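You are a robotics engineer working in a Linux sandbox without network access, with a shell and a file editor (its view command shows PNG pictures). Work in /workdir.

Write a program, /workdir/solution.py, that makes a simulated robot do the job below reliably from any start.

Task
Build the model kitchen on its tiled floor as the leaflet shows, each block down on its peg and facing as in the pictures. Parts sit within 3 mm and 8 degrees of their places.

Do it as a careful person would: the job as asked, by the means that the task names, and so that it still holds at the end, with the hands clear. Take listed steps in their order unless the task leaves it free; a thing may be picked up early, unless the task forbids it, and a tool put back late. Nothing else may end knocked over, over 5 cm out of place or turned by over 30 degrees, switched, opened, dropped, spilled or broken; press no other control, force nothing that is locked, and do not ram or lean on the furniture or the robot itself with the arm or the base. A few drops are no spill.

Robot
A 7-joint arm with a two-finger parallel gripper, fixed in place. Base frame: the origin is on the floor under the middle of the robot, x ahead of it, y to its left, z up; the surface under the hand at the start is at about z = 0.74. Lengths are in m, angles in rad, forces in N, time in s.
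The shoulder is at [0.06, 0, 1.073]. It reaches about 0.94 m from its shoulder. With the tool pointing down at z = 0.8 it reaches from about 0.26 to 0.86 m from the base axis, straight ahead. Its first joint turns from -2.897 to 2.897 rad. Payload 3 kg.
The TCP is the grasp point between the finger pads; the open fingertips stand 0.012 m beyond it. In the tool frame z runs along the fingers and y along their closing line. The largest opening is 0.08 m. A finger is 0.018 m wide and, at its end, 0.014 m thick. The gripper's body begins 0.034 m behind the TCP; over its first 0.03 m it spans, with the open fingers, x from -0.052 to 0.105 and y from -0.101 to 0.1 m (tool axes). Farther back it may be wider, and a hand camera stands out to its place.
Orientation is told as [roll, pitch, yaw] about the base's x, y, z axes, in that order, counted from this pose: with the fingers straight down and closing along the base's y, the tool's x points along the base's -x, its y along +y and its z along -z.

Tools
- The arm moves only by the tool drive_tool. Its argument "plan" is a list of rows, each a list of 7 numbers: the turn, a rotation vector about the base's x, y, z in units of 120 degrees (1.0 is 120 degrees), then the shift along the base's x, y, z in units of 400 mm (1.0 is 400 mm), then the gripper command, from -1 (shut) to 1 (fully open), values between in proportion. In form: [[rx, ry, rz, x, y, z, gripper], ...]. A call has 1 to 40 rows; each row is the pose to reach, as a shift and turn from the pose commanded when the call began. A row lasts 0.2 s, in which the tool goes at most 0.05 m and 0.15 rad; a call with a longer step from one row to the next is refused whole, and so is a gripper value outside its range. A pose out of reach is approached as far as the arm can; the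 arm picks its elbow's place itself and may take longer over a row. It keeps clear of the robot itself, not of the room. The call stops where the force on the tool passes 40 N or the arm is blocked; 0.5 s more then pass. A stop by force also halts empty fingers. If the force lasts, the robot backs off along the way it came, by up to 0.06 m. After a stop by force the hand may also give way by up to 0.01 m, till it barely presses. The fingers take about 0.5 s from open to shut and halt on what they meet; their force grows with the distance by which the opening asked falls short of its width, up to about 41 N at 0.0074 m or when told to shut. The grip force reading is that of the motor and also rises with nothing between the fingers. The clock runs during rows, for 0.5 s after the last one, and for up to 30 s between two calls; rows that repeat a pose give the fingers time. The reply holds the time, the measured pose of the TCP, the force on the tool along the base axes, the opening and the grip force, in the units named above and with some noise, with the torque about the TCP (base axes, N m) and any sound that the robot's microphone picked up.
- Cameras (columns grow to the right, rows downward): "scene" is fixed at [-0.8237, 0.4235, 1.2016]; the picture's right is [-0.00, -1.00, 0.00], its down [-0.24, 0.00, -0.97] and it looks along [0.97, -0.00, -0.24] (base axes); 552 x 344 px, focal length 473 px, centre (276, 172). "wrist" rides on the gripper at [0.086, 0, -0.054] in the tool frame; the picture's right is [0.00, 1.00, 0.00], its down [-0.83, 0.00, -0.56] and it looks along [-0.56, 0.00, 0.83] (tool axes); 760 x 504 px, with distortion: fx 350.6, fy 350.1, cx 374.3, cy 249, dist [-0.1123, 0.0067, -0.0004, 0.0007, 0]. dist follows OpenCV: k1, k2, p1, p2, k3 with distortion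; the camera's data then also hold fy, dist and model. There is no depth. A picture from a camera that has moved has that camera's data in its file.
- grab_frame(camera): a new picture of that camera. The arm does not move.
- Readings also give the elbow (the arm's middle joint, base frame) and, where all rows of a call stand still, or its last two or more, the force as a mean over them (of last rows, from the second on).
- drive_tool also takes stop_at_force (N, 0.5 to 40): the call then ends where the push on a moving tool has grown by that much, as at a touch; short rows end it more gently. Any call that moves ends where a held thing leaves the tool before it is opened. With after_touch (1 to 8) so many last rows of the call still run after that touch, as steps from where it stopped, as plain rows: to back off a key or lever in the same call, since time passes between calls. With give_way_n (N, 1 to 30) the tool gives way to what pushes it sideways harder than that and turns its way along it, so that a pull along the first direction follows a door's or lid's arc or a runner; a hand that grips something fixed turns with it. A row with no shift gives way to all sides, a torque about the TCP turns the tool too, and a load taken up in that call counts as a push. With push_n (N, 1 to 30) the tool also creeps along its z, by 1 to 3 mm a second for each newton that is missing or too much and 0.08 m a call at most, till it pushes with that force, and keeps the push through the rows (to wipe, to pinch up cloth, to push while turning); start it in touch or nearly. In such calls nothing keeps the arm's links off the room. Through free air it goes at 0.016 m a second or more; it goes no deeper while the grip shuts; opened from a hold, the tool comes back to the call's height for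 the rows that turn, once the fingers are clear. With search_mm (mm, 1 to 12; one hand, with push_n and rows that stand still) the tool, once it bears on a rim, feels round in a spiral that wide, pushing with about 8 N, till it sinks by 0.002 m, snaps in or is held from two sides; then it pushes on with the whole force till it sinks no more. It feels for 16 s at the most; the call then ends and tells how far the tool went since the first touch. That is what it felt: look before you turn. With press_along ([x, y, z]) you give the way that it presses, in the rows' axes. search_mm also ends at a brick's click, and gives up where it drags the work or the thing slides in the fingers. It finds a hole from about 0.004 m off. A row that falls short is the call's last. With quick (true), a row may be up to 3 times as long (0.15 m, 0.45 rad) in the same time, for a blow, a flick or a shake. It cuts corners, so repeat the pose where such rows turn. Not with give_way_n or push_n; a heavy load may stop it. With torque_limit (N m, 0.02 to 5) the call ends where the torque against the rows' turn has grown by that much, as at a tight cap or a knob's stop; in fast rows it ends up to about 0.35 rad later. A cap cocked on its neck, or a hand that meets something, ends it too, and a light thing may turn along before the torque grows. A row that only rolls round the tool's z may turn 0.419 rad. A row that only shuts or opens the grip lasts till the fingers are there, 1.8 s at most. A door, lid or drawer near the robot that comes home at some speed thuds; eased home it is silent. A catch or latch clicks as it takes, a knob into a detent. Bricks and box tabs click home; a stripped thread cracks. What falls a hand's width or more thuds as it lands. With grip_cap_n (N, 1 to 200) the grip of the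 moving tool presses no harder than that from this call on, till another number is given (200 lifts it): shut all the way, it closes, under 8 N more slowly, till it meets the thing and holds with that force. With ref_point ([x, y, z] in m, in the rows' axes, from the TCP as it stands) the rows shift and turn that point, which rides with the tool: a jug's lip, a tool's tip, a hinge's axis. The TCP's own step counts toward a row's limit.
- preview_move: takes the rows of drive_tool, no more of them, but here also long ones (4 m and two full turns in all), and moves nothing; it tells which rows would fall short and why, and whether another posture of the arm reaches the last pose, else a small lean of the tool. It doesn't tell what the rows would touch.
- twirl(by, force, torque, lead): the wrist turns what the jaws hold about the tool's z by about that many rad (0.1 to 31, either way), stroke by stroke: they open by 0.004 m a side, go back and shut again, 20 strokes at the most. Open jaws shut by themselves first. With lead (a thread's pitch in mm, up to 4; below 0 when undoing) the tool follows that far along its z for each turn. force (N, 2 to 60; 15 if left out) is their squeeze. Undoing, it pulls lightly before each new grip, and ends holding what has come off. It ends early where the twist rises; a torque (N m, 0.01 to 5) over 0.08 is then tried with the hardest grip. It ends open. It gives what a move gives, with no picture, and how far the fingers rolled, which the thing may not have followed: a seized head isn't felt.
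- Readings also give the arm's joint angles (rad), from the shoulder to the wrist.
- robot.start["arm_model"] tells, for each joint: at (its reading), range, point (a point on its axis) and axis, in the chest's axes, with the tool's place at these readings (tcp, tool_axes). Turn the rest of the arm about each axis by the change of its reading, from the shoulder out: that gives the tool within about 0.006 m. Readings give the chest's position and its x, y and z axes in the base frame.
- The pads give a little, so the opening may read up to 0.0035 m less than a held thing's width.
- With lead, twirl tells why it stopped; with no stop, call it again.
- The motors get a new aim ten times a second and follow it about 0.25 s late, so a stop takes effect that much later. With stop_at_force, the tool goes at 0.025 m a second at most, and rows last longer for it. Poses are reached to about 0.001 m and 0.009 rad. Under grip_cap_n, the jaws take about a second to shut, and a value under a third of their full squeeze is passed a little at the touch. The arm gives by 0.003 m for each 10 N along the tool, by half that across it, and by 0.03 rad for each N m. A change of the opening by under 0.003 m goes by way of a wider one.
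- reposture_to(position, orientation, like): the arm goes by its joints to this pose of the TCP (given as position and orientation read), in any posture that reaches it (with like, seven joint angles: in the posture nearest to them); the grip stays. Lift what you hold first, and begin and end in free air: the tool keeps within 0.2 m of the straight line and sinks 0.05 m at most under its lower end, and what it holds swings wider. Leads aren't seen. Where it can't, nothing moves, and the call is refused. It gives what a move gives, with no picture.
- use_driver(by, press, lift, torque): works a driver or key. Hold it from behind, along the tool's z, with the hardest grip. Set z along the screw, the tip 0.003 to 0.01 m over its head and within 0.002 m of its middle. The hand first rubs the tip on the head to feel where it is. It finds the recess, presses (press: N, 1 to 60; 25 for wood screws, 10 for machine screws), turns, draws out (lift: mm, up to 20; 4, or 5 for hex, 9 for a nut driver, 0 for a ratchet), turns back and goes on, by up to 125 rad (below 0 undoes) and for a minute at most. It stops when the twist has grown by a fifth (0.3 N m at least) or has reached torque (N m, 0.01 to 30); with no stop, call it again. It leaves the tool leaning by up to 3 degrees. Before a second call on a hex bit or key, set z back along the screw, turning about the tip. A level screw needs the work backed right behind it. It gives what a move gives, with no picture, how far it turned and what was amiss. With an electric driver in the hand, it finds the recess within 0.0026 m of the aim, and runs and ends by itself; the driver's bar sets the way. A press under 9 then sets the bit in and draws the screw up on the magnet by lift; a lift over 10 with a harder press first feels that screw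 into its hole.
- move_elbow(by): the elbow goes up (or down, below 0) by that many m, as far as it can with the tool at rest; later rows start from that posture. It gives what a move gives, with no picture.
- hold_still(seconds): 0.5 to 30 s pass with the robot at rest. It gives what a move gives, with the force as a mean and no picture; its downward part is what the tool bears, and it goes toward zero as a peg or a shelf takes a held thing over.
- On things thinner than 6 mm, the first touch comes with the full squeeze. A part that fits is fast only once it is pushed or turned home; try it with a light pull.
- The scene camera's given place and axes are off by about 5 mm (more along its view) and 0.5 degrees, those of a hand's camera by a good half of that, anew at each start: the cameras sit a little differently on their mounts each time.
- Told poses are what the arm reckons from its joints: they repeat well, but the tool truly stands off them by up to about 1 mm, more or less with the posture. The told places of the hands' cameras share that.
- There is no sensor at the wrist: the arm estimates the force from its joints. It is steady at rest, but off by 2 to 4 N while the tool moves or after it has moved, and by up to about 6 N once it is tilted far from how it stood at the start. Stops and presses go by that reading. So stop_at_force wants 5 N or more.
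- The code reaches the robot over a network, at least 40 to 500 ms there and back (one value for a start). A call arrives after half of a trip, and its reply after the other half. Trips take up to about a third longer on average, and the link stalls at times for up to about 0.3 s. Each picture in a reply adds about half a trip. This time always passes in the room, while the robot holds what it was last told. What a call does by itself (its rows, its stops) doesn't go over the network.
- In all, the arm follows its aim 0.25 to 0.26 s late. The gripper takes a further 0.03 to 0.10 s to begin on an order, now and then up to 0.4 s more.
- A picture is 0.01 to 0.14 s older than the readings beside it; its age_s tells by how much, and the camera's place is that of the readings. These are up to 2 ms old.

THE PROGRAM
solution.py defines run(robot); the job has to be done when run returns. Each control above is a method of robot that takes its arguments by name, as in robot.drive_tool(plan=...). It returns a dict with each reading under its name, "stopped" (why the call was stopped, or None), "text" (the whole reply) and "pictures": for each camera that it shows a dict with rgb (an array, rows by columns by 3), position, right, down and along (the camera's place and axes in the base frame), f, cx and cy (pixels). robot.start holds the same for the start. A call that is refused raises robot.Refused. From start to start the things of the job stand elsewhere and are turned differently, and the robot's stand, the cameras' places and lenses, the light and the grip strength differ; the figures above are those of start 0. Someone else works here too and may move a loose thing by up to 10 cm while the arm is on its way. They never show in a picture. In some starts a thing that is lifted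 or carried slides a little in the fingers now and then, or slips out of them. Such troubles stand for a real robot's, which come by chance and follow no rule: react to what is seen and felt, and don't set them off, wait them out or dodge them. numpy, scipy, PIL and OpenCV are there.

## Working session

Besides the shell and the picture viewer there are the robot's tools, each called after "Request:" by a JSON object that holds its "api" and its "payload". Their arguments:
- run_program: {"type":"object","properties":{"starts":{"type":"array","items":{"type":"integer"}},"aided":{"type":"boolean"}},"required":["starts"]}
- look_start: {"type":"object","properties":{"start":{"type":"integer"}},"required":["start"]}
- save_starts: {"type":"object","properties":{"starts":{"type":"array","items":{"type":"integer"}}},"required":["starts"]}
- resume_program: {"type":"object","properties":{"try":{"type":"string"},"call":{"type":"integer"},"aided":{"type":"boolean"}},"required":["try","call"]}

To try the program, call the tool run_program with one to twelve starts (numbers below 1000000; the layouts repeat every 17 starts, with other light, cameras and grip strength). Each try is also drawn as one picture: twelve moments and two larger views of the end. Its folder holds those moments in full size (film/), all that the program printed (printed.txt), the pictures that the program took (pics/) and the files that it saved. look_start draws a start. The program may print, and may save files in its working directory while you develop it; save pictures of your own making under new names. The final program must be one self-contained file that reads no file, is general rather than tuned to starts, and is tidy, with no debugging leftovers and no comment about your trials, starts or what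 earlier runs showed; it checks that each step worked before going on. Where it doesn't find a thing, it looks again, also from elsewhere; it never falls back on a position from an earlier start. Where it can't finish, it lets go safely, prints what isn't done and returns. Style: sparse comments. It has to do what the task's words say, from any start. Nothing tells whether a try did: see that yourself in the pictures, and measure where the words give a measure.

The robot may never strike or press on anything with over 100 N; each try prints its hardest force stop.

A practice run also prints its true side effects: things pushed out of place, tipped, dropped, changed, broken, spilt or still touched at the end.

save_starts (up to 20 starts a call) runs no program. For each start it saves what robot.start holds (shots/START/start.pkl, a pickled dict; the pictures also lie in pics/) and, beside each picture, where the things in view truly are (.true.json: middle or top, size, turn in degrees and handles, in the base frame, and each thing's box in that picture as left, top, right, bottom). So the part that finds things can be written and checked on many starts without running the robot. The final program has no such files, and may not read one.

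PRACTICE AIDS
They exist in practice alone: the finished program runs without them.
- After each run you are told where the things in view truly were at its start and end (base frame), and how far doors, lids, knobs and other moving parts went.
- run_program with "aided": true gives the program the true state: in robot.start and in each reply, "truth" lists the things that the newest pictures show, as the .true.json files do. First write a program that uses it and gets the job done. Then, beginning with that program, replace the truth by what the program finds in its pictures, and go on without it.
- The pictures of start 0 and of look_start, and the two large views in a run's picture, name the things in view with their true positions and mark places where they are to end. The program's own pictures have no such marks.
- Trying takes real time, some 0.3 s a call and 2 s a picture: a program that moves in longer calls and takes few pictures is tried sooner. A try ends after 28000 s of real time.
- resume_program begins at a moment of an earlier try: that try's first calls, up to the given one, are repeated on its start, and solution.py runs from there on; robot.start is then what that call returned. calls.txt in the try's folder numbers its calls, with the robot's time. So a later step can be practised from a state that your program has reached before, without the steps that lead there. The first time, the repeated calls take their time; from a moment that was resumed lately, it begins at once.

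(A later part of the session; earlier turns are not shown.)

```bash
cd /workdir; sed -n 680,840p runs/014_start2/log.txt | cut -c1-200 | grep -v "refit" | head -150
```

```text
  413 t=800 cpu=155 n=2  [0.5055, -0.0876, 0.8089] w 0.0458 F [2.4, 2.1, -1.0] q -0.4 0.3 0.1 2.5 -0.1 0.3 -1.7  
  414 t=801 cpu=155 n=10 {'stop_at_force': 7} [0.5054, -0.0878, 0.8043] w 0.0458 F [0.8, 2.1, 0.0] q -0.4 0.3 0.1 2.5 -0.1 0.3 -1.7 stopped in row 5: the force on the tool changed by as much as was as
  415 t=803 cpu=155 n=7 {'stop_at_force': 7} [0.5055, -0.0872, 0.7998] w 0.0458 F [2.3, 1.1, -0.3] q -0.3 0.3 0.1 2.5 -0.1 0.3 -1.6 stopped in row 7: the force on the tool changed by as much as was as
# lower (21.1,-50.5,26.1 y-0.1 t0.1) => True (21.1,-50.5,26.0 y0.0 t0.3)
  416 t=804 cpu=155 n=1  [0.5055, -0.0873, 0.7998] w 0.0577 F [2.8, 0.1, 0.4] q -0.3 0.3 0.1 2.5 -0.1 0.3 -1.7  
  417 t=806 cpu=155 n=6  [0.5055, -0.0883, 0.8598] w 0.0577 F [1.5, 1.0, -0.4] q -0.4 0.1 0.2 2.6 -0.0 0.5 -1.7  
  418 pic 114
# misfit <island unit (21.1,-50.5,26.1 y-0.1 t0.1) riv0> slot  => (20.8,-50.3,25.2 y0.0 t0.3) 0.8676 0.0009 
# inspect <island top (-72.0,178.4,-8.7 y-4.1 t0.4) riv0>
  419 t=810 cpu=155 n=18  [0.7031, 0.0011, 0.9046] w 0.0798 F [2.1, 0.8, -1.3] q -0.1 0.5 0.1 1.7 -0.1 1.0 0.1  
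  420 pic 115
#     orient island top [ -0.  200.4 200.8 205.6]
# take <island top (-72.2,178.7,-9.7 y-4.1 t0.7) riv0> grasp(w14 c0.13 P at[-50.   6.  20.] z[ 0.   -0.26 -0.97] x[ 0.  -1.   0.3])
  421 t=814 cpu=156 n=7  [0.7621, 0.048, 0.8344] w 0.0258 F [0.7, 1.4, -1.6] q -0.0 0.9 0.1 1.2 -0.0 1.2 0.2  
  422 pic 116
  423 t=815 cpu=156 n=1  [0.762, 0.0484, 0.8321] w 0.0258 F [0.0, 2.1, -0.9] q -0.0 0.9 0.1 1.2 -0.0 1.3 0.2  
  424 t=818 cpu=156 n=13 {'stop_at_force': 8} [0.7478, 0.05, 0.7826] w 0.0258 F [0.7, 2.2, -0.7] q -0.0 1.0 0.1 1.3 -0.0 1.1 0.2  
  425 t=819 cpu=156 n=2 {'stop_at_force': 8} [0.7478, 0.0498, 0.7793] w 0.0258 F [0.7, 3.6, -1.0] q -0.0 1.0 0.1 1.3 -0.0 1.1 0.2  
  426 t=821 cpu=156 n=5 {'stop_at_force': 7} [0.7487, 0.0499, 0.7752] w 0.0258 F [-1.4, 2.1, 5.1] q -0.0 1.0 0.1 1.3 -0.0 1.1 0.2  
  427 t=823 cpu=156 n=7  [0.7628, 0.0482, 0.83] w 0.0258 F [1.3, 2.3, -0.7] q -0.0 0.9 0.1 1.2 -0.0 1.3 0.2  
# !! take the island top could not be reached
  428 t=825 cpu=156 n=7 {'stop_at_force': 8} [0.7626, 0.0482, 0.8602] w 0.0258 F [1.3, 1.8, 0.3] q -0.0 0.9 0.1 1.2 -0.0 1.3 0.2  
# recover 
  429 t=826 cpu=156 n=2  [0.763, 0.0483, 0.9351] w 0.0258 F [2.7, 3.5, -1.0] q -0.0 0.8 0.1 1.2 -0.0 1.4 0.2  
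  430 t=830 cpu=157 n=13  [0.7587, 0.0857, 0.9836] w 0.0798 F [0.9, 1.3, -0.3] q 0.1 0.8 -0.1 1.1 0.1 1.6 1.2  
  431 pic 117
  432 t=833 cpu=157 n=14  [0.6733, 0.046, 0.9842] w 0.0798 F [1.7, 0.7, 1.4] q 0.1 0.4 0.0 1.7 -0.1 1.2 0.3  
  433 pic 118
  434 t=836 cpu=157 n=8  [0.6715, -0.0398, 0.9846] w 0.0798 F [1.7, 1.9, -1.2] q -0.2 0.4 0.1 1.8 0.1 1.2 -0.2  
  435 pic 119
  436 t=839 cpu=157 n=14  [0.7541, -0.085, 0.9838] w 0.0798 F [0.7, 3.0, -0.8] q -0.2 0.8 0.1 1.1 -0.1 1.6 -1.1  
  437 pic 120
  438 t=846 cpu=157 n=29  [0.7653, -0.0374, 0.9562] w 0.0798 F [0.4, 3.7, -0.7] q -0.2 0.9 -0.0 1.0 0.5 1.7 1.0  
  439 pic 121
# update  [-0.31245201 -0.10189006] [0.16754799 0.37810994] => None missing []
# <scale (68.9,184.3,-9.8 y-94.5 t2.4) riv4>
# <tap (440.2,53.6,-8.7 y-178.1 t1.7) riv23>
# <island top (-72.5,179.5,-9.9 y-4.5 t0.6) riv0>
# inspect <island top (-72.5,179.5,-9.9 y-4.5 t0.6) riv0>
  440 t=853 cpu=160 n=19  [0.7048, 0.0009, 0.9042] w 0.0798 F [1.5, 1.1, -0.1] q -0.0 0.5 0.0 1.7 0.0 1.0 0.0  
  441 pic 122
#     orient island top [ -0.  155.5 155.6 158.8]
# take <island top (-72.6,179.6,-9.7 y-4.5 t0.4) riv0> grasp(w14 c0.13 P at[-50.   6.  20.] z[ 0.   -0.26 -0.97] x[ 0.  -1.   0.3])
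  442 t=856 cpu=161 n=7  [0.7631, 0.0487, 0.8329] w 0.0258 F [0.7, 1.2, -1.4] q 0.1 0.9 0.0 1.2 0.0 1.3 0.2  
  443 pic 123
  444 t=857 cpu=161 n=1  [0.7629, 0.0488, 0.8321] w 0.0258 F [0.2, 3.1, -0.8] q 0.0 0.9 0.0 1.2 0.0 1.3 0.1  
  445 t=860 cpu=161 n=13 {'stop_at_force': 8} [0.7492, 0.0501, 0.783] w 0.0258 F [1.0, 2.2, -0.8] q 0.1 1.0 0.0 1.3 0.0 1.1 0.2  
  446 t=862 cpu=161 n=3 {'stop_at_force': 8} [0.7484, 0.0502, 0.7792] w 0.0258 F [1.5, 2.7, -0.3] q 0.1 1.0 0.0 1.3 0.0 1.2 0.1  
  447 t=863 cpu=161 n=5 {'stop_at_force': 7} [0.7495, 0.0502, 0.7751] w 0.0258 F [0.3, 1.1, 5.3] q 0.1 1.0 0.0 1.3 0.0 1.2 0.1  
  448 t=865 cpu=161 n=7  [0.764, 0.0487, 0.83] w 0.0258 F [1.1, 1.4, 0.2] q 0.1 1.0 0.0 1.2 0.0 1.3 0.1  
# !! take the island top could not be reached
  449 t=867 cpu=161 n=7 {'stop_at_force': 8} [0.7641, 0.0483, 0.8599] w 0.0258 F [-0.1, 2.8, 0.0] q 0.1 0.9 0.0 1.2 0.0 1.3 0.1  
# recover 
  450 t=868 cpu=161 n=2  [0.7639, 0.0486, 0.9348] w 0.0258 F [1.3, 1.7, -2.2] q 0.1 0.8 0.0 1.1 0.0 1.4 0.2  
  451 t=872 cpu=161 n=13  [0.76, 0.0855, 0.9846] w 0.0795 F [2.0, 1.3, -0.2] q 0.2 0.8 -0.1 1.0 0.2 1.6 1.2  
  452 pic 124
  453 t=876 cpu=161 n=15  [0.6748, 0.0454, 0.9843] w 0.0795 F [0.7, 1.1, -1.6] q 0.2 0.4 -0.1 1.7 -0.1 1.2 0.3  
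  454 pic 125
  455 t=878 cpu=161 n=8  [0.6715, -0.0401, 0.984] w 0.0795 F [1.4, 1.8, 0.4] q -0.1 0.4 -0.0 1.7 0.2 1.2 -0.2  
  456 pic 126
  457 t=882 cpu=161 n=14  [0.755, -0.0839, 0.9839] w 0.0795 F [0.6, 2.0, -1.2] q -0.1 0.8 0.1 1.1 -0.1 1.6 -1.2  
  458 pic 127
  459 t=889 cpu=161 n=29  [0.7662, -0.0377, 0.9558] w 0.0795 F [0.4, 3.4, -1.5] q -0.2 0.9 -0.1 1.0 0.5 1.6 1.0  
  460 pic 128
# update  [-0.31244677 -0.10093829] [0.16755323 0.37906171] => None missing []
# <scale (68.9,184.3,-9.8 y-94.5 t2.4) riv4>
# <tap (440.2,53.6,-8.7 y-178.1 t1.7) riv23>
# <island top (-72.5,179.8,-9.8 y-4.5 t0.7) riv0>
# inspect <island top (-72.5,179.8,-9.8 y-4.5 t0.7) riv0>
  461 t=896 cpu=165 n=19  [0.7041, 0.0008, 0.9042] w 0.0795 F [3.0, 2.0, -0.3] q 0.1 0.5 -0.1 1.7 0.0 1.0 -0.0  
  462 pic 129
#     orient island top [ -0.  155.2 155.3 158.2]
# take <island top (-72.5,180.1,-9.8 y-4.4 t0.4) riv0> grasp(w14 c0.13 P at[-50.   6.  20.] z[ 0.   -0.26 -0.97] x[ 0.  -1.   0.3])
  463 t=900 cpu=166 n=7  [0.7647, 0.0483, 0.8332] w 0.0258 F [0.7, 0.9, 0.9] q 0.1 0.9 -0.0 1.2 0.1 1.3 0.1  
  464 pic 130
  465 t=901 cpu=166 n=1  [0.7629, 0.0486, 0.8322] w 0.0258 F [0.5, 1.7, 0.8] q 0.1 0.9 -0.0 1.2 0.1 1.3 0.1  
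  466 t=904 cpu=166 n=13 {'stop_at_force': 8} [0.7498, 0.0504, 0.7829] w 0.0258 F [2.0, 0.9, -0.5] q 0.1 1.0 -0.0 1.3 0.1 1.1 0.1  
  467 t=906 cpu=166 n=3 {'stop_at_force': 8} [0.7489, 0.0495, 0.7789] w 0.0258 F [0.0, 3.0, -1.1] q 0.1 1.0 -0.0 1.3 0.1 1.2 0.1  
  468 t=907 cpu=166 n=5 {'stop_at_force': 7} [0.7492, 0.0496, 0.7751] w 0.0258 F [-0.7, 0.3, 5.3] q 0.1 1.0 -0.0 1.3 0.1 1.2 0.1  
  469 t=909 cpu=166 n=7  [0.7648, 0.0479, 0.8295] w 0.0258 F [1.5, 2.1, 1.3] q 0.1 1.0 -0.0 1.2 0.1 1.3 0.1  
# !! take the island top could not be reached
  470 t=911 cpu=166 n=7 {'stop_at_force': 8} [0.7647, 0.0481, 0.8594] w 0.0258 F [0.4, 3.1, -0.2] q 0.1 0.9 -0.0 1.2 0.1 1.3 0.1  
# recover 
  471 t=912 cpu=166 n=2  [0.7645, 0.0481, 0.9351] w 0.0258 F [1.0, 2.1, -2.2] q 0.1 0.8 -0.0 1.1 0.1 1.5 0.1  
  472 t=916 cpu=166 n=13  [0.7604, 0.086, 0.9846] w 0.08 F [1.0, 2.1, -1.0] q 0.2 0.8 -0.2 1.1 0.2 1.6 1.2  
  473 pic 131
  474 t=919 cpu=166 n=14  [0.6753, 0.0454, 0.9835] w 0.08 F [1.9, 1.0, 0.4] q 0.2 0.4 -0.1 1.7 -0.1 1.2 0.3  
  475 pic 132
  476 t=922 cpu=166 n=8  [0.6724, -0.0397, 0.9839] w 0.08 F [1.4, 2.9, -0.8] q -0.0 0.4 -0.1 1.7 0.2 1.2 -0.2  
  477 pic 133
  478 t=926 cpu=167 n=14  [0.755, -0.0848, 0.9848] w 0.08 F [1.9, 0.4, -0.3] q -0.1 0.8 0.0 1.1 -0.1 1.6 -1.2  
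  479 pic 134
  480 t=932 cpu=167 n=29  [0.7661, -0.0378, 0.9553] w 0.08 F [1.0, 3.5, 0.3] q -0.1 0.9 -0.1 1.0 0.6 1.7 0.9  
  481 pic 135
# creep [-0.1  0.5  0.1]
# update  [-0.31242419 -0.10044825] [0.16757581 0.37955175] => None missing []
# <scale (68.9,184.3,-9.8 y-94.5 t2.4) riv4>
# <tap (440.2,53.6,-8.7 y-178.1 t1.7) riv23>
# <island top (-72.8,180.4,-9.8 y-4.5 t0.6) riv0>
# inspect <island top (-72.8,180.4,-9.8 y-4.5 t0.6) riv0>
  482 t=939 cpu=169 n=19  [0.7061, 0.0017, 0.9045] w 0.08 F [2.2, 1.1, -0.2] q 0.1 0.5 -0.1 1.7 0.1 1.0 -0.0  
  483 pic 136
#     orient island top [ -0.  156.2 156.3 158.5]
# take <island top (-72.8,180.5,-10.1 y-4.5 t0.7) riv0> grasp(w14 c0.13 P at[-50.   6.  20.] z[ 0.   -0.26 -0.97] x[ 0.  -1.   0.3])
  484 t=943 cpu=170 n=7  [0.763, 0.0484, 0.833] w 0.0264 F [0.9, 2.2, -1.4] q 0.1 0.9 -0.1 1.2 0.1 1.3 0.1  
  485 pic 137
  486 t=944 cpu=170 n=1  [0.7633, 0.0489, 0.8327] w 0.0264 F [1.4, 3.2, -1.5] q 0.1 0.9 -0.1 1.2 0.1 1.3 0.1  
  487 t=947 cpu=170 n=13 {'stop_at_force': 8} [0.7512, 0.0503, 0.7826] w 0.0264 F [1.3, 1.9, 0.4] q 0.1 1.0 -0.1 1.3 0.1 1.2 0.1  
  488 t=948 cpu=170 n=3 {'stop_at_force': 8} [0.7485, 0.0504, 0.7787] w 0.0264 F [1.5, 1.1, 0.0] q 0.1 1.0 -0.1 1.3 0.1 1.1 0.1  
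  489 t=950 cpu=170 n=5 {'stop_at_force': 7} [0.7493, 0.0504, 0.7752] w 0.0264 F [2.3, 2.4, 0.1] q 0.1 1.0 -0.1 1.3 0.1 1.1 0.1 stopped in row 5: the force on the tool changed by as much as was asked;
  490 t=951 cpu=170 n=1  [0.7483, 0.0496, 0.7753] w 0.013 F [2.0, 1.6, 0.5] q 0.1 1.0 -0.1 1.3 0.1 1.1 0.1  
  491 t=952 cpu=170 n=2  [0.7485, 0.0499, 0.7873] w 0.013 F [0.5, 2.2, -1.3] q 0.1 1.0 -0.1 1.3 0.1 1.2 0.1  
  492 pic 138
# check_hold  =>  share 0.85 d [-1.6  0.8 -0.7] rot [0.4 0.1 0.5]
# put (-240.2,90.5,-9.5 y90.0 t0.0) None
  493 t=958 cpu=171 n=23  [0.6041, 0.1756, 0.794] w 0.013 F [1.1, 0.8, -0.1] q 0.3 0.6 0.1 2.0 -0.4 0.7 -0.8  
  494 pic 139
# check_hold  =>  share 0.86 d [-1.6  0.8 -0.7] rot [0.4 0.1 0.5]
  495 t=959 cpu=171 n=3 {'stop_at_force': 8} [0.6045, 0.1757, 0.7852] w 0.013 F [3.0, -0.3, -0.5] q 0.3 0.6 0.1 2.0 -0.5 0.7 -0.8  
  496 t=960 cpu=171 n=1 {'stop_at_force': 8} [0.6036, 0.1766, 0.7845] w 0.013 F [1.4, 0.2, -0.4] q 0.3 0.6 0.1 2.0 -0.5 0.7 -0.8  
  497 t=961 cpu=171 n=2  [0.6039, 0.1755, 0.7855] w 0.013 F [1.6, 0.5, -0.8] q 0.3 0.6 0.1 2.0 -0.5 0.7 -0.8  
  498 t=962 cpu=171 n=2  [0.6048, 0.1758, 0.7847] w 0.013 F [1.9, 0.7, 0.8] q 0.3 0.6 0.1 2.0 -0.5 0.7 -0.8  
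  499 t=963 cpu=171 n=2  [0.6048, 0.1758, 0.7847] w 0.013 F [1.8, 0.6, 0.4] q 0.3 0.6 0.1 2.0 -0.5 0.7 -0.8  
  500 t=966 cpu=171 n=10 {'stop_at_force': 7} [0.6046, 0.1762, 0.7751] w 0.013 F [0.9, 0.8, -0.3] q 0.3 0.6 0.1 2.0 -0.5 0.7 -0.8 stopped in row 10: the force on the tool changed by as much as was ask
# lower (-240.2,90.5,-9.5 y90.0 t0.0) => True (-240.5,91.0,-10.2 y89.9 t0.4)
  501 t=967 cpu=171 n=1  [0.6047, 0.176, 0.7752] w 0.0252 F [0.7, 1.3, -0.6] q 0.3 0.6 0.1 2.0 -0.5 0.7 -0.8  
  502 t=969 cpu=171 n=6  [0.6045, 0.1912, 0.8329] w 0.0252 F [2.0, -0.2, -0.5] q 0.3 0.5 0.1 2.0 -0.4 0.8 -0.9  
  503 pic 140
# creep [ 0.5 -0.2  0.2]
# take <island top (-239.7,94.1,-8.9 y90.2 t0.0) riv0> grasp(w54 c0.50 at[53.  0.  8.] z[ 0.  0. -1.] x[1. 0. 0.])
  504 t=974 cpu=171 n=20  [0.7101, 0.169, 0.8249] w 0.0757 F [1.6, 0.9, -1.1] q -0.1 0.8 0.4 1.7 -0.4 0.8 -2.6  
  505 pic 141
  506 t=975 cpu=171 n=1  [0.7091, 0.1686, 0.8208] w 0.0757 F [0.9, 1.0, 0.1] q -0.1 0.8 0.4 1.7 -0.4 0.8 -2.6  
  507 t=979 cpu=171 n=13 {'stop_at_force': 8} [0.7094, 0.1684, 0.7687] w 0.0757 F [1.2, 0.3, 0.2] q -0.1 0.9 0.4 1.7 -0.5 0.7 -2.6  
  508 t=980 cpu=171 n=2 {'stop_at_force': 8} [0.7088, 0.1694, 0.7654] w 0.0757 F [0.6, 2.5, -1.8] q -0.1 0.9 0.4 1.7 -0.5 0.7 -2.6  
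  509 t=981 cpu=171 n=1  [0.7088, 0.1693, 0.7653] w 0.0536 F [1.2, 2.3, -1.9] q -0.1 0.9 0.4 1.7 -0.5 0.7 -2.6  
  510 t=982 cpu=171 n=4  [0.709, 0.1688, 0.7901] w 0.0536 F [1.9, 0.2, -1.2] q -0.1 0.8 0.4 1.7 -0.5 0.7 -2.6  
  511 pic 142
# check_hold  =>  share 0.88 d [-0.6  0.5  0.6] rot [0.  0.3 0. ]
# put (-30.5,-50.0,56.5 y-0.0 t0.0) slot
  512 t=988 cpu=172 n=21  [0.4823, -0.084, 0.8485] w 0.0536 F [0.0, 1.2, -2.5] q -0.5 0.1 0.3 2.6 -0.1 0.4 -1.7  
```

```bash
cd /workdir; sed -n 208,290p runs/014_start1/log.txt | cut -c1-200 | grep -v -E "^  [0-9]+ pic" | head -70; echo ....; tail -40 runs/014_start1/log.txt | cut -c1-200
```

```text
  119 t=286 cpu=94 n=1  [0.6087, 0.317, 0.8007] w 0.0514 F [0.6, 0.1, -0.2] q 0.4 0.7 0.2 1.9 -0.6 0.6 -1.3  
  120 t=288 cpu=94 n=6  [0.5971, 0.3286, 0.8579] w 0.0514 F [-0.7, -1.0, -1.0] q 0.4 0.5 0.2 1.9 -0.6 0.7 -1.3  
# misfit <low drawer (77.2,61.7,16.8 y0.0 t0.1) riv0> slot  => (77.5,61.6,15.9 y0.1 t0.2) 0.7868 0.0008 
# inspect <hob (-443.2,-21.8,-10.0 y92.4 t1.1) riv0>
  122 t=293 cpu=94 n=20  [0.1885, 0.6286, 0.8606] w 0.08 F [1.0, -0.9, -0.2] q 1.0 0.6 0.5 1.8 -0.5 0.9 -0.7  
#     refit (-443.7,-21.6,-10.0 y92.4 t0.0) 0.8059
#     refit (-443.5,-21.7,-9.8 y92.4 t0.0) 0.7969
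#     orient hob [ -0.  158.7 159.9 163.8]
# take <hob (-443.3,-21.7,-9.7 y92.3 t0.9) riv0> grasp(w6 c0.13 P at[ 3. 13. 19.] z[-0.26  0.   -0.97] x[-1.   0.   0.3])
  124 t=302 cpu=98 n=19  [0.183, 0.6593, 0.8336] w 0.0185 F [-0.6, -1.1, 0.7] q 1.1 0.8 0.3 1.5 -0.1 1.1 0.6  
#     refit (-443.7,-21.1,-10.1 y92.5 t1.2) 0.9236
#     refit (-443.7,-21.4,-10.0 y92.4 t0.0) 0.8045
  126 t=304 cpu=99 n=1  [0.184, 0.6578, 0.8323] w 0.0185 F [0.2, -1.7, -1.2] q 1.1 0.8 0.3 1.5 -0.1 1.1 0.6  
  127 t=307 cpu=99 n=13 {'stop_at_force': 8} [0.1741, 0.648, 0.7819] w 0.0185 F [0.5, -2.6, 1.5] q 1.1 0.9 0.3 1.5 -0.1 1.0 0.6  
  128 t=308 cpu=99 n=2 {'stop_at_force': 8} [0.1741, 0.6481, 0.7788] w 0.0185 F [0.3, -2.0, 1.2] q 1.1 0.9 0.3 1.5 -0.1 1.0 0.6  
  129 t=309 cpu=99 n=5 {'stop_at_force': 7} [0.1742, 0.6484, 0.7748] w 0.0185 F [1.9, -2.4, 5.9] q 1.1 0.9 0.3 1.5 -0.1 1.0 0.6  
  130 t=311 cpu=99 n=6  [0.1847, 0.6593, 0.8295] w 0.0185 F [-0.1, -2.0, -1.4] q 1.1 0.8 0.3 1.5 -0.1 1.1 0.6  
# !! take the hob could not be reached
  131 t=313 cpu=99 n=7 {'stop_at_force': 8} [0.1842, 0.6591, 0.8601] w 0.0185 F [-0.4, -1.4, 0.1] q 1.1 0.8 0.3 1.5 -0.1 1.1 0.6  
# recover 
  132 t=314 cpu=99 n=2  [0.1844, 0.6595, 0.9351] w 0.0185 F [0.3, -1.3, -0.8] q 1.1 0.7 0.3 1.4 -0.1 1.3 0.6  
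  133 t=318 cpu=99 n=14  [0.136, 0.7107, 0.9854] w 0.0798 F [0.3, -2.0, -1.2] q 1.3 0.8 0.2 1.1 0.1 1.4 1.8  
  135 t=322 cpu=99 n=14  [0.1048, 0.6228, 0.9852] w 0.0798 F [1.1, -1.9, -0.2] q 1.2 0.5 0.3 1.6 -0.1 1.3 0.9  
  137 t=324 cpu=99 n=8  [0.1652, 0.5601, 0.9851] w 0.0798 F [-0.6, -0.8, -0.8] q 1.0 0.2 0.4 2.1 0.2 1.0 0.4  
  139 t=328 cpu=99 n=15  [0.2549, 0.5895, 0.9858] w 0.0798 F [-0.1, -2.1, 1.4] q 0.9 0.5 0.4 1.6 -0.1 1.3 -0.6  
  141 t=334 cpu=99 n=27  [0.2547, 0.6653, 0.9542] w 0.0798 F [-1.7, -2.3, 0.7] q 1.0 0.9 0.2 1.1 0.5 1.6 1.2  
# update  [-0.68541191 -0.24      ] [-0.20541191  0.17833863] => None missing []
# <larder (246.1,256.7,49.1 y-37.5 t0.3) riv0>
# <cupboard (-240.0,105.4,7.7 y-97.8 t0.3) riv3>
# <coffee machine (-438.4,174.2,20.3 y-104.4 t0.3) riv0>
# <fridge (215.1,-4.3,58.9 y-173.1 t0.2) riv0>
# <oven (-432.4,-102.0,20.1 y141.9 t0.4) riv0>
# <cupboard (-383.3,-5.8,7.1 y-106.5 t0.3) riv4>
# <island unit (370.7,-108.3,10.1 y130.3 t0.4) riv1>
# <splashback (-114.1,175.2,4.0 y161.9 t1.1) riv0>
# <larder (292.0,-1.3,58.7 y-165.5 t0.1) riv0>
# <hood (-259.6,-134.4,0.1 y-66.0 t14.2) riv0>
# <island unit (462.4,5.4,7.9 y3.4 t19.2) riv1>
# <island unit (381.5,-30.5,11.0 y-6.7 t0.1) riv1>
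# <scale (431.5,172.3,-10.1 y-123.8 t1.6) riv4>
# <tap (443.7,102.9,-8.8 y-7.2 t1.9) riv23>
# <island top (-328.1,101.4,-9.4 y-120.1 t0.0) riv0>
# <hob (-443.2,-21.2,-10.2 y92.3 t0.9) riv0>
# inspect <hob (-443.2,-21.2,-10.2 y92.3 t0.9) riv0>
  143 t=344 cpu=101 n=33  [0.1884, 0.6291, 0.8593] w 0.0798 F [-1.5, -2.8, -1.5] q 1.1 0.6 0.3 1.8 -0.4 0.9 -0.7  
#     refit (-444.2,-21.4,-10.0 y92.5 t0.0) 0.8066
#     refit (-443.7,-21.3,-9.6 y92.4 t0.0) 0.8298
#     orient hob [ -0.  172.8 179.2 183.7]
# take <hob (-443.4,-21.4,-9.3 y92.5 t0.5) riv0> grasp(w6 c0.13 P at[ 3. 13. 19.] z[-0.26  0.   -0.97] x[ 1.   0.  -0.3])
  145 t=351 cpu=103 n=20  [0.1845, 0.6593, 0.8351] w 0.0183 F [1.9, -1.1, 0.1] q 0.9 0.9 0.7 1.4 -0.4 1.2 -2.4  
# creep [ 0.1  0.1 -0.5]
#     refit (-443.5,-21.5,-10.2 y92.1 t0.0) 0.8777
#     refit (-443.6,-21.2,-9.8 y92.2 t0.0) 0.8355
  147 t=352 cpu=104 n=1  [0.1834, 0.6575, 0.8313] w 0.0183 F [-0.3, -1.3, 0.5] q 0.8 0.9 0.7 1.5 -0.4 1.1 -2.4  
  148 t=356 cpu=104 n=13 {'stop_at_force': 8} [0.1754, 0.6491, 0.783] w 0.0183 F [-0.4, -1.4, 0.5] q 0.9 1.0 0.6 1.5 -0.5 1.1 -2.3  
  149 t=357 cpu=104 n=3 {'stop_at_force': 8} [0.1738, 0.6472, 0.7787] w 0.0183 F [-0.3, -0.8, 1.4] q 0.9 1.0 0.6 1.5 -0.5 1.1 -2.4  
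  150 t=359 cpu=104 n=5 {'stop_at_force': 7} [0.1739, 0.6475, 0.775] w 0.0183 F [0.1, -0.9, 2.0] q 0.9 1.0 0.6 1.5 -0.5 1.0 -2.4 stopped in row 5: the force on the tool changed by as much as was asked
  151 t=360 cpu=104 n=1  [0.1739, 0.6476, 0.7753] w 0.0048 F [-0.1, -0.5, 2.3] q 0.9 1.0 0.6 1.5 -0.5 1.0 -2.4  
  152 t=361 cpu=104 n=2  [0.174, 0.6476, 0.7868] w 0.0048 F [-0.2, -1.7, -0.5] q 0.9 1.0 0.6 1.5 -0.5 1.1 -2.4  
# check_hold  =>  share 0.83 d [-0.7 -0.3 -0.6] rot [-0.6  0.1  0.5]
# put (-508.3,20.2,-20.0 y30.0 t0.0) None
  154 t=365 cpu=104 n=15  [0.1727, 0.7227, 0.7829] w 0.0048 F [-0.9, -2.6, 1.0] q 1.0 1.0 0.5 1.4 -0.2 0.8 -1.4  
# check_hold  =>  share 0.83 d [-0.7 -0.3 -0.6] rot [-0.6  0.1  0.5]
  156 t=366 cpu=104 n=3 {'stop_at_force': 8} [0.1724, 0.7228, 0.7741] w 0.0048 F [-0.7, -2.8, -0.6] q 1.0 1.0 0.5 1.4 -0.2 0.8 -1.4  
  157 t=367 cpu=104 n=1 {'stop_at_force': 8} [0.1723, 0.7227, 0.7743] w 0.0048 F [-0.9, -2.2, -0.4] q 1.0 1.0 0.5 1.4 -0.2 0.8 -1.4  
  158 t=370 cpu=104 n=10 {'stop_at_force': 7} [0.1724, 0.7227, 0.7654] w 0.0048 F [-1.2, -2.8, 0.3] q 1.0 1.1 0.5 1.4 -0.2 0.8 -1.4 stopped in row 10: the force on the tool changed by as much as was a
# lower (-508.3,20.2,-20.0 y30.0 t0.0) => True (-508.5,20.0,-19.6 y29.9 t0.1)
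  159 t=370 cpu=104 n=1  [0.1724, 0.7227, 0.7654] w 0.0168 F [-1.5, -2.3, -0.5] q 1.0 1.1 0.5 1.4 -0.2 0.8 -1.4  
  160 t=372 cpu=104 n=6  [0.187, 0.7177, 0.8228] w 0.0168 F [-0.5, 0.0, -0.1] q 0.9 0.9 0.5 1.4 -0.2 0.8 -1.5  
# creep [-0.1  0.3  0.8]
....
  576 pic 161
# check_hold  =>  share 0.73 d [ 0.6  0.4 -1.8] rot [ 0.  0. -0.]
  577 t=1130 cpu=182 n=4 {'stop_at_force': 8} [0.47, 0.2767, 0.8531] w 0.0137 F [-0.1, 0.1, 0.9] q 0.1 0.2 0.4 2.6 -0.4 0.1 0.1  
  578 t=1130 cpu=182 n=1 {'stop_at_force': 8} [0.4713, 0.2751, 0.8538] w 0.0137 F [-0.6, 0.3, 0.5] q 0.0 0.3 0.5 2.6 -0.4 0.1 0.1  
  579 t=1132 cpu=182 n=10 {'stop_at_force': 7} [0.4714, 0.2743, 0.8518] w 0.0137 F [0.1, -0.2, 0.1] q 0.1 0.3 0.4 2.6 -0.4 0.1 0.1 stopped in row 5: the force on the tool changed by as much as was ask
  580 t=1133 cpu=182 n=9 {'stop_at_force': 7} [0.4716, 0.2748, 0.8516] w 0.0137 F [0.0, -2.5, 1.8] q 0.1 0.3 0.4 2.6 -0.4 0.1 0.1 stopped in row 4: the force on the tool changed by as much as was aske
# lower (17.1,-65.3,68.0 y-0.0 t0.2) => False (17.7,-65.3,75.0 y0.0 t0.5)
  581 t=1135 cpu=182 n=3  [0.4707, 0.275, 0.8621] w 0.0137 F [-0.1, -0.5, -0.7] q -0.0 0.2 0.5 2.6 -0.3 0.1 0.0  
  582 pic 162
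# check_hold  =>  share 0.73 d [ 0.6  0.4 -1.8] rot [ 0.  0. -0.]
  583 t=1136 cpu=182 n=3 {'stop_at_force': 8} [0.4714, 0.275, 0.8537] w 0.0137 F [-0.6, -0.4, 0.2] q 0.0 0.3 0.5 2.6 -0.4 0.1 0.0  
  584 t=1137 cpu=182 n=1 {'stop_at_force': 8} [0.4716, 0.2761, 0.8538] w 0.0137 F [-0.7, -0.3, -0.2] q 0.0 0.3 0.5 2.6 -0.4 0.1 0.1  
  585 t=1138 cpu=182 n=10 {'stop_at_force': 7} [0.4722, 0.2768, 0.8519] w 0.0137 F [0.7, -1.6, 1.6] q 0.1 0.3 0.4 2.6 -0.4 0.1 0.1 stopped in row 5: the force on the tool changed by as much as was ask
  586 t=1140 cpu=182 n=9 {'stop_at_force': 7} [0.4721, 0.2766, 0.8519] w 0.0137 F [0.9, -1.6, 2.1] q 0.1 0.3 0.4 2.6 -0.4 0.1 0.1 stopped in row 4: the force on the tool changed by as much as was aske
# lower (17.2,-64.4,68.0 y0.5 t0.1) => False (16.8,-63.7,75.3 y0.3 t0.3)
  587 t=1141 cpu=182 n=3  [0.4718, 0.2756, 0.8622] w 0.0137 F [-0.3, 0.0, -0.7] q -0.0 0.2 0.5 2.6 -0.3 0.1 0.0  
  588 pic 163
# check_hold  =>  share 0.73 d [ 0.6  0.4 -1.8] rot [ 0.  0. -0.]
  589 t=1142 cpu=182 n=3 {'stop_at_force': 8} [0.4715, 0.276, 0.8536] w 0.0137 F [0.0, -2.1, 0.6] q 0.0 0.3 0.5 2.6 -0.4 0.1 0.1  
  590 t=1143 cpu=182 n=1 {'stop_at_force': 8} [0.4723, 0.2751, 0.8537] w 0.0137 F [0.9, -1.5, -1.2] q 0.0 0.3 0.5 2.6 -0.4 0.1 0.0  
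  591 t=1144 cpu=182 n=2  [0.472, 0.2753, 0.8535] w 0.0137 F [0.6, -1.9, -0.9] q 0.0 0.3 0.5 2.6 -0.4 0.1 0.0  
  592 t=1146 cpu=182 n=10 {'stop_at_force': 7} [0.4712, 0.276, 0.8518] w 0.0137 F [-0.4, -1.0, -0.1] q 0.0 0.3 0.5 2.6 -0.4 0.1 0.1 stopped in row 4: the force on the tool changed by as much as was as
  593 t=1147 cpu=182 n=9 {'stop_at_force': 7} [0.4712, 0.2761, 0.8517] w 0.0137 F [-0.1, -0.9, -0.4] q 0.0 0.3 0.5 2.6 -0.4 0.1 0.1 stopped in row 4: the force on the tool changed by as much as was as
  594 t=1154 cpu=182 n=3 {'push_n': 9, 'search_mm': 4, 'press_along': [0, 0, -1]} [0.4698, 0.276, 0.8457] w 0.0137 F [-0.4, -0.7, 1.7] q 0.1 0.3 0.4 2.6 -0.4 0.1 0.1 stopped in row 3: it sank and bear
# lower (17.2,-64.6,68.1 y0.5 t0.1) => True (15.5,-65.8,69.1 y0.4 t0.2)
  595 t=1155 cpu=182 n=1  [0.4698, 0.276, 0.8456] w 0.0256 F [-0.8, -0.8, 0.8] q 0.1 0.3 0.4 2.6 -0.4 0.1 0.1  
  596 t=1157 cpu=182 n=6  [0.4592, 0.265, 0.9029] w 0.0256 F [-1.3, -2.1, -1.1] q -0.3 0.1 0.8 2.6 0.1 0.2 -0.3  
  597 pic 164
# misfit <tap (17.2,-64.6,68.1 y0.5 t0.1) riv0> slot  => (16.1,-65.2,68.1 y0.8 t0.9) 0.8180 0.0006 
# inspect <scale (431.5,172.3,-10.1 y-123.8 t1.6) riv4>
  598 t=1162 cpu=183 n=19  [0.9069, 0.1206, 0.8175] w 0.0798 F [-0.2, -0.4, 0.3] q -0.2 1.3 0.5 0.9 -0.2 0.6 -0.8  
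  599 pic 165
  600 t=1167 cpu=183 n=19  [0.8999, 0.1572, 0.8177] w 0.0798 F [0.5, -3.0, 1.6] q 0.3 1.2 -0.2 1.0 -0.2 0.6 0.9  
  601 pic 166
  602 t=1170 cpu=183 n=9  [0.8496, 0.2248, 0.8567] w 0.0798 F [-0.6, -1.3, 0.0] q 0.6 1.1 -0.3 1.0 -0.2 0.9 1.3  
  603 pic 167
#     find_small 1.2167 <scale (431.2,172.3,-9.6 y-118.8 t1.3) riv4>
#     refind_small (431.5,172.0,-9.6 y-126.8 t1.7) 0.7602
#     orient scale [-0.   0.   0.   0.  24.1]
  604 t=1175 cpu=187 n=4  [0.8495, 0.2248, 0.9849] w 0.0798 F [0.5, -2.1, 0.2] q 0.6 0.9 -0.4 1.0 -0.2 1.0 1.3  
```

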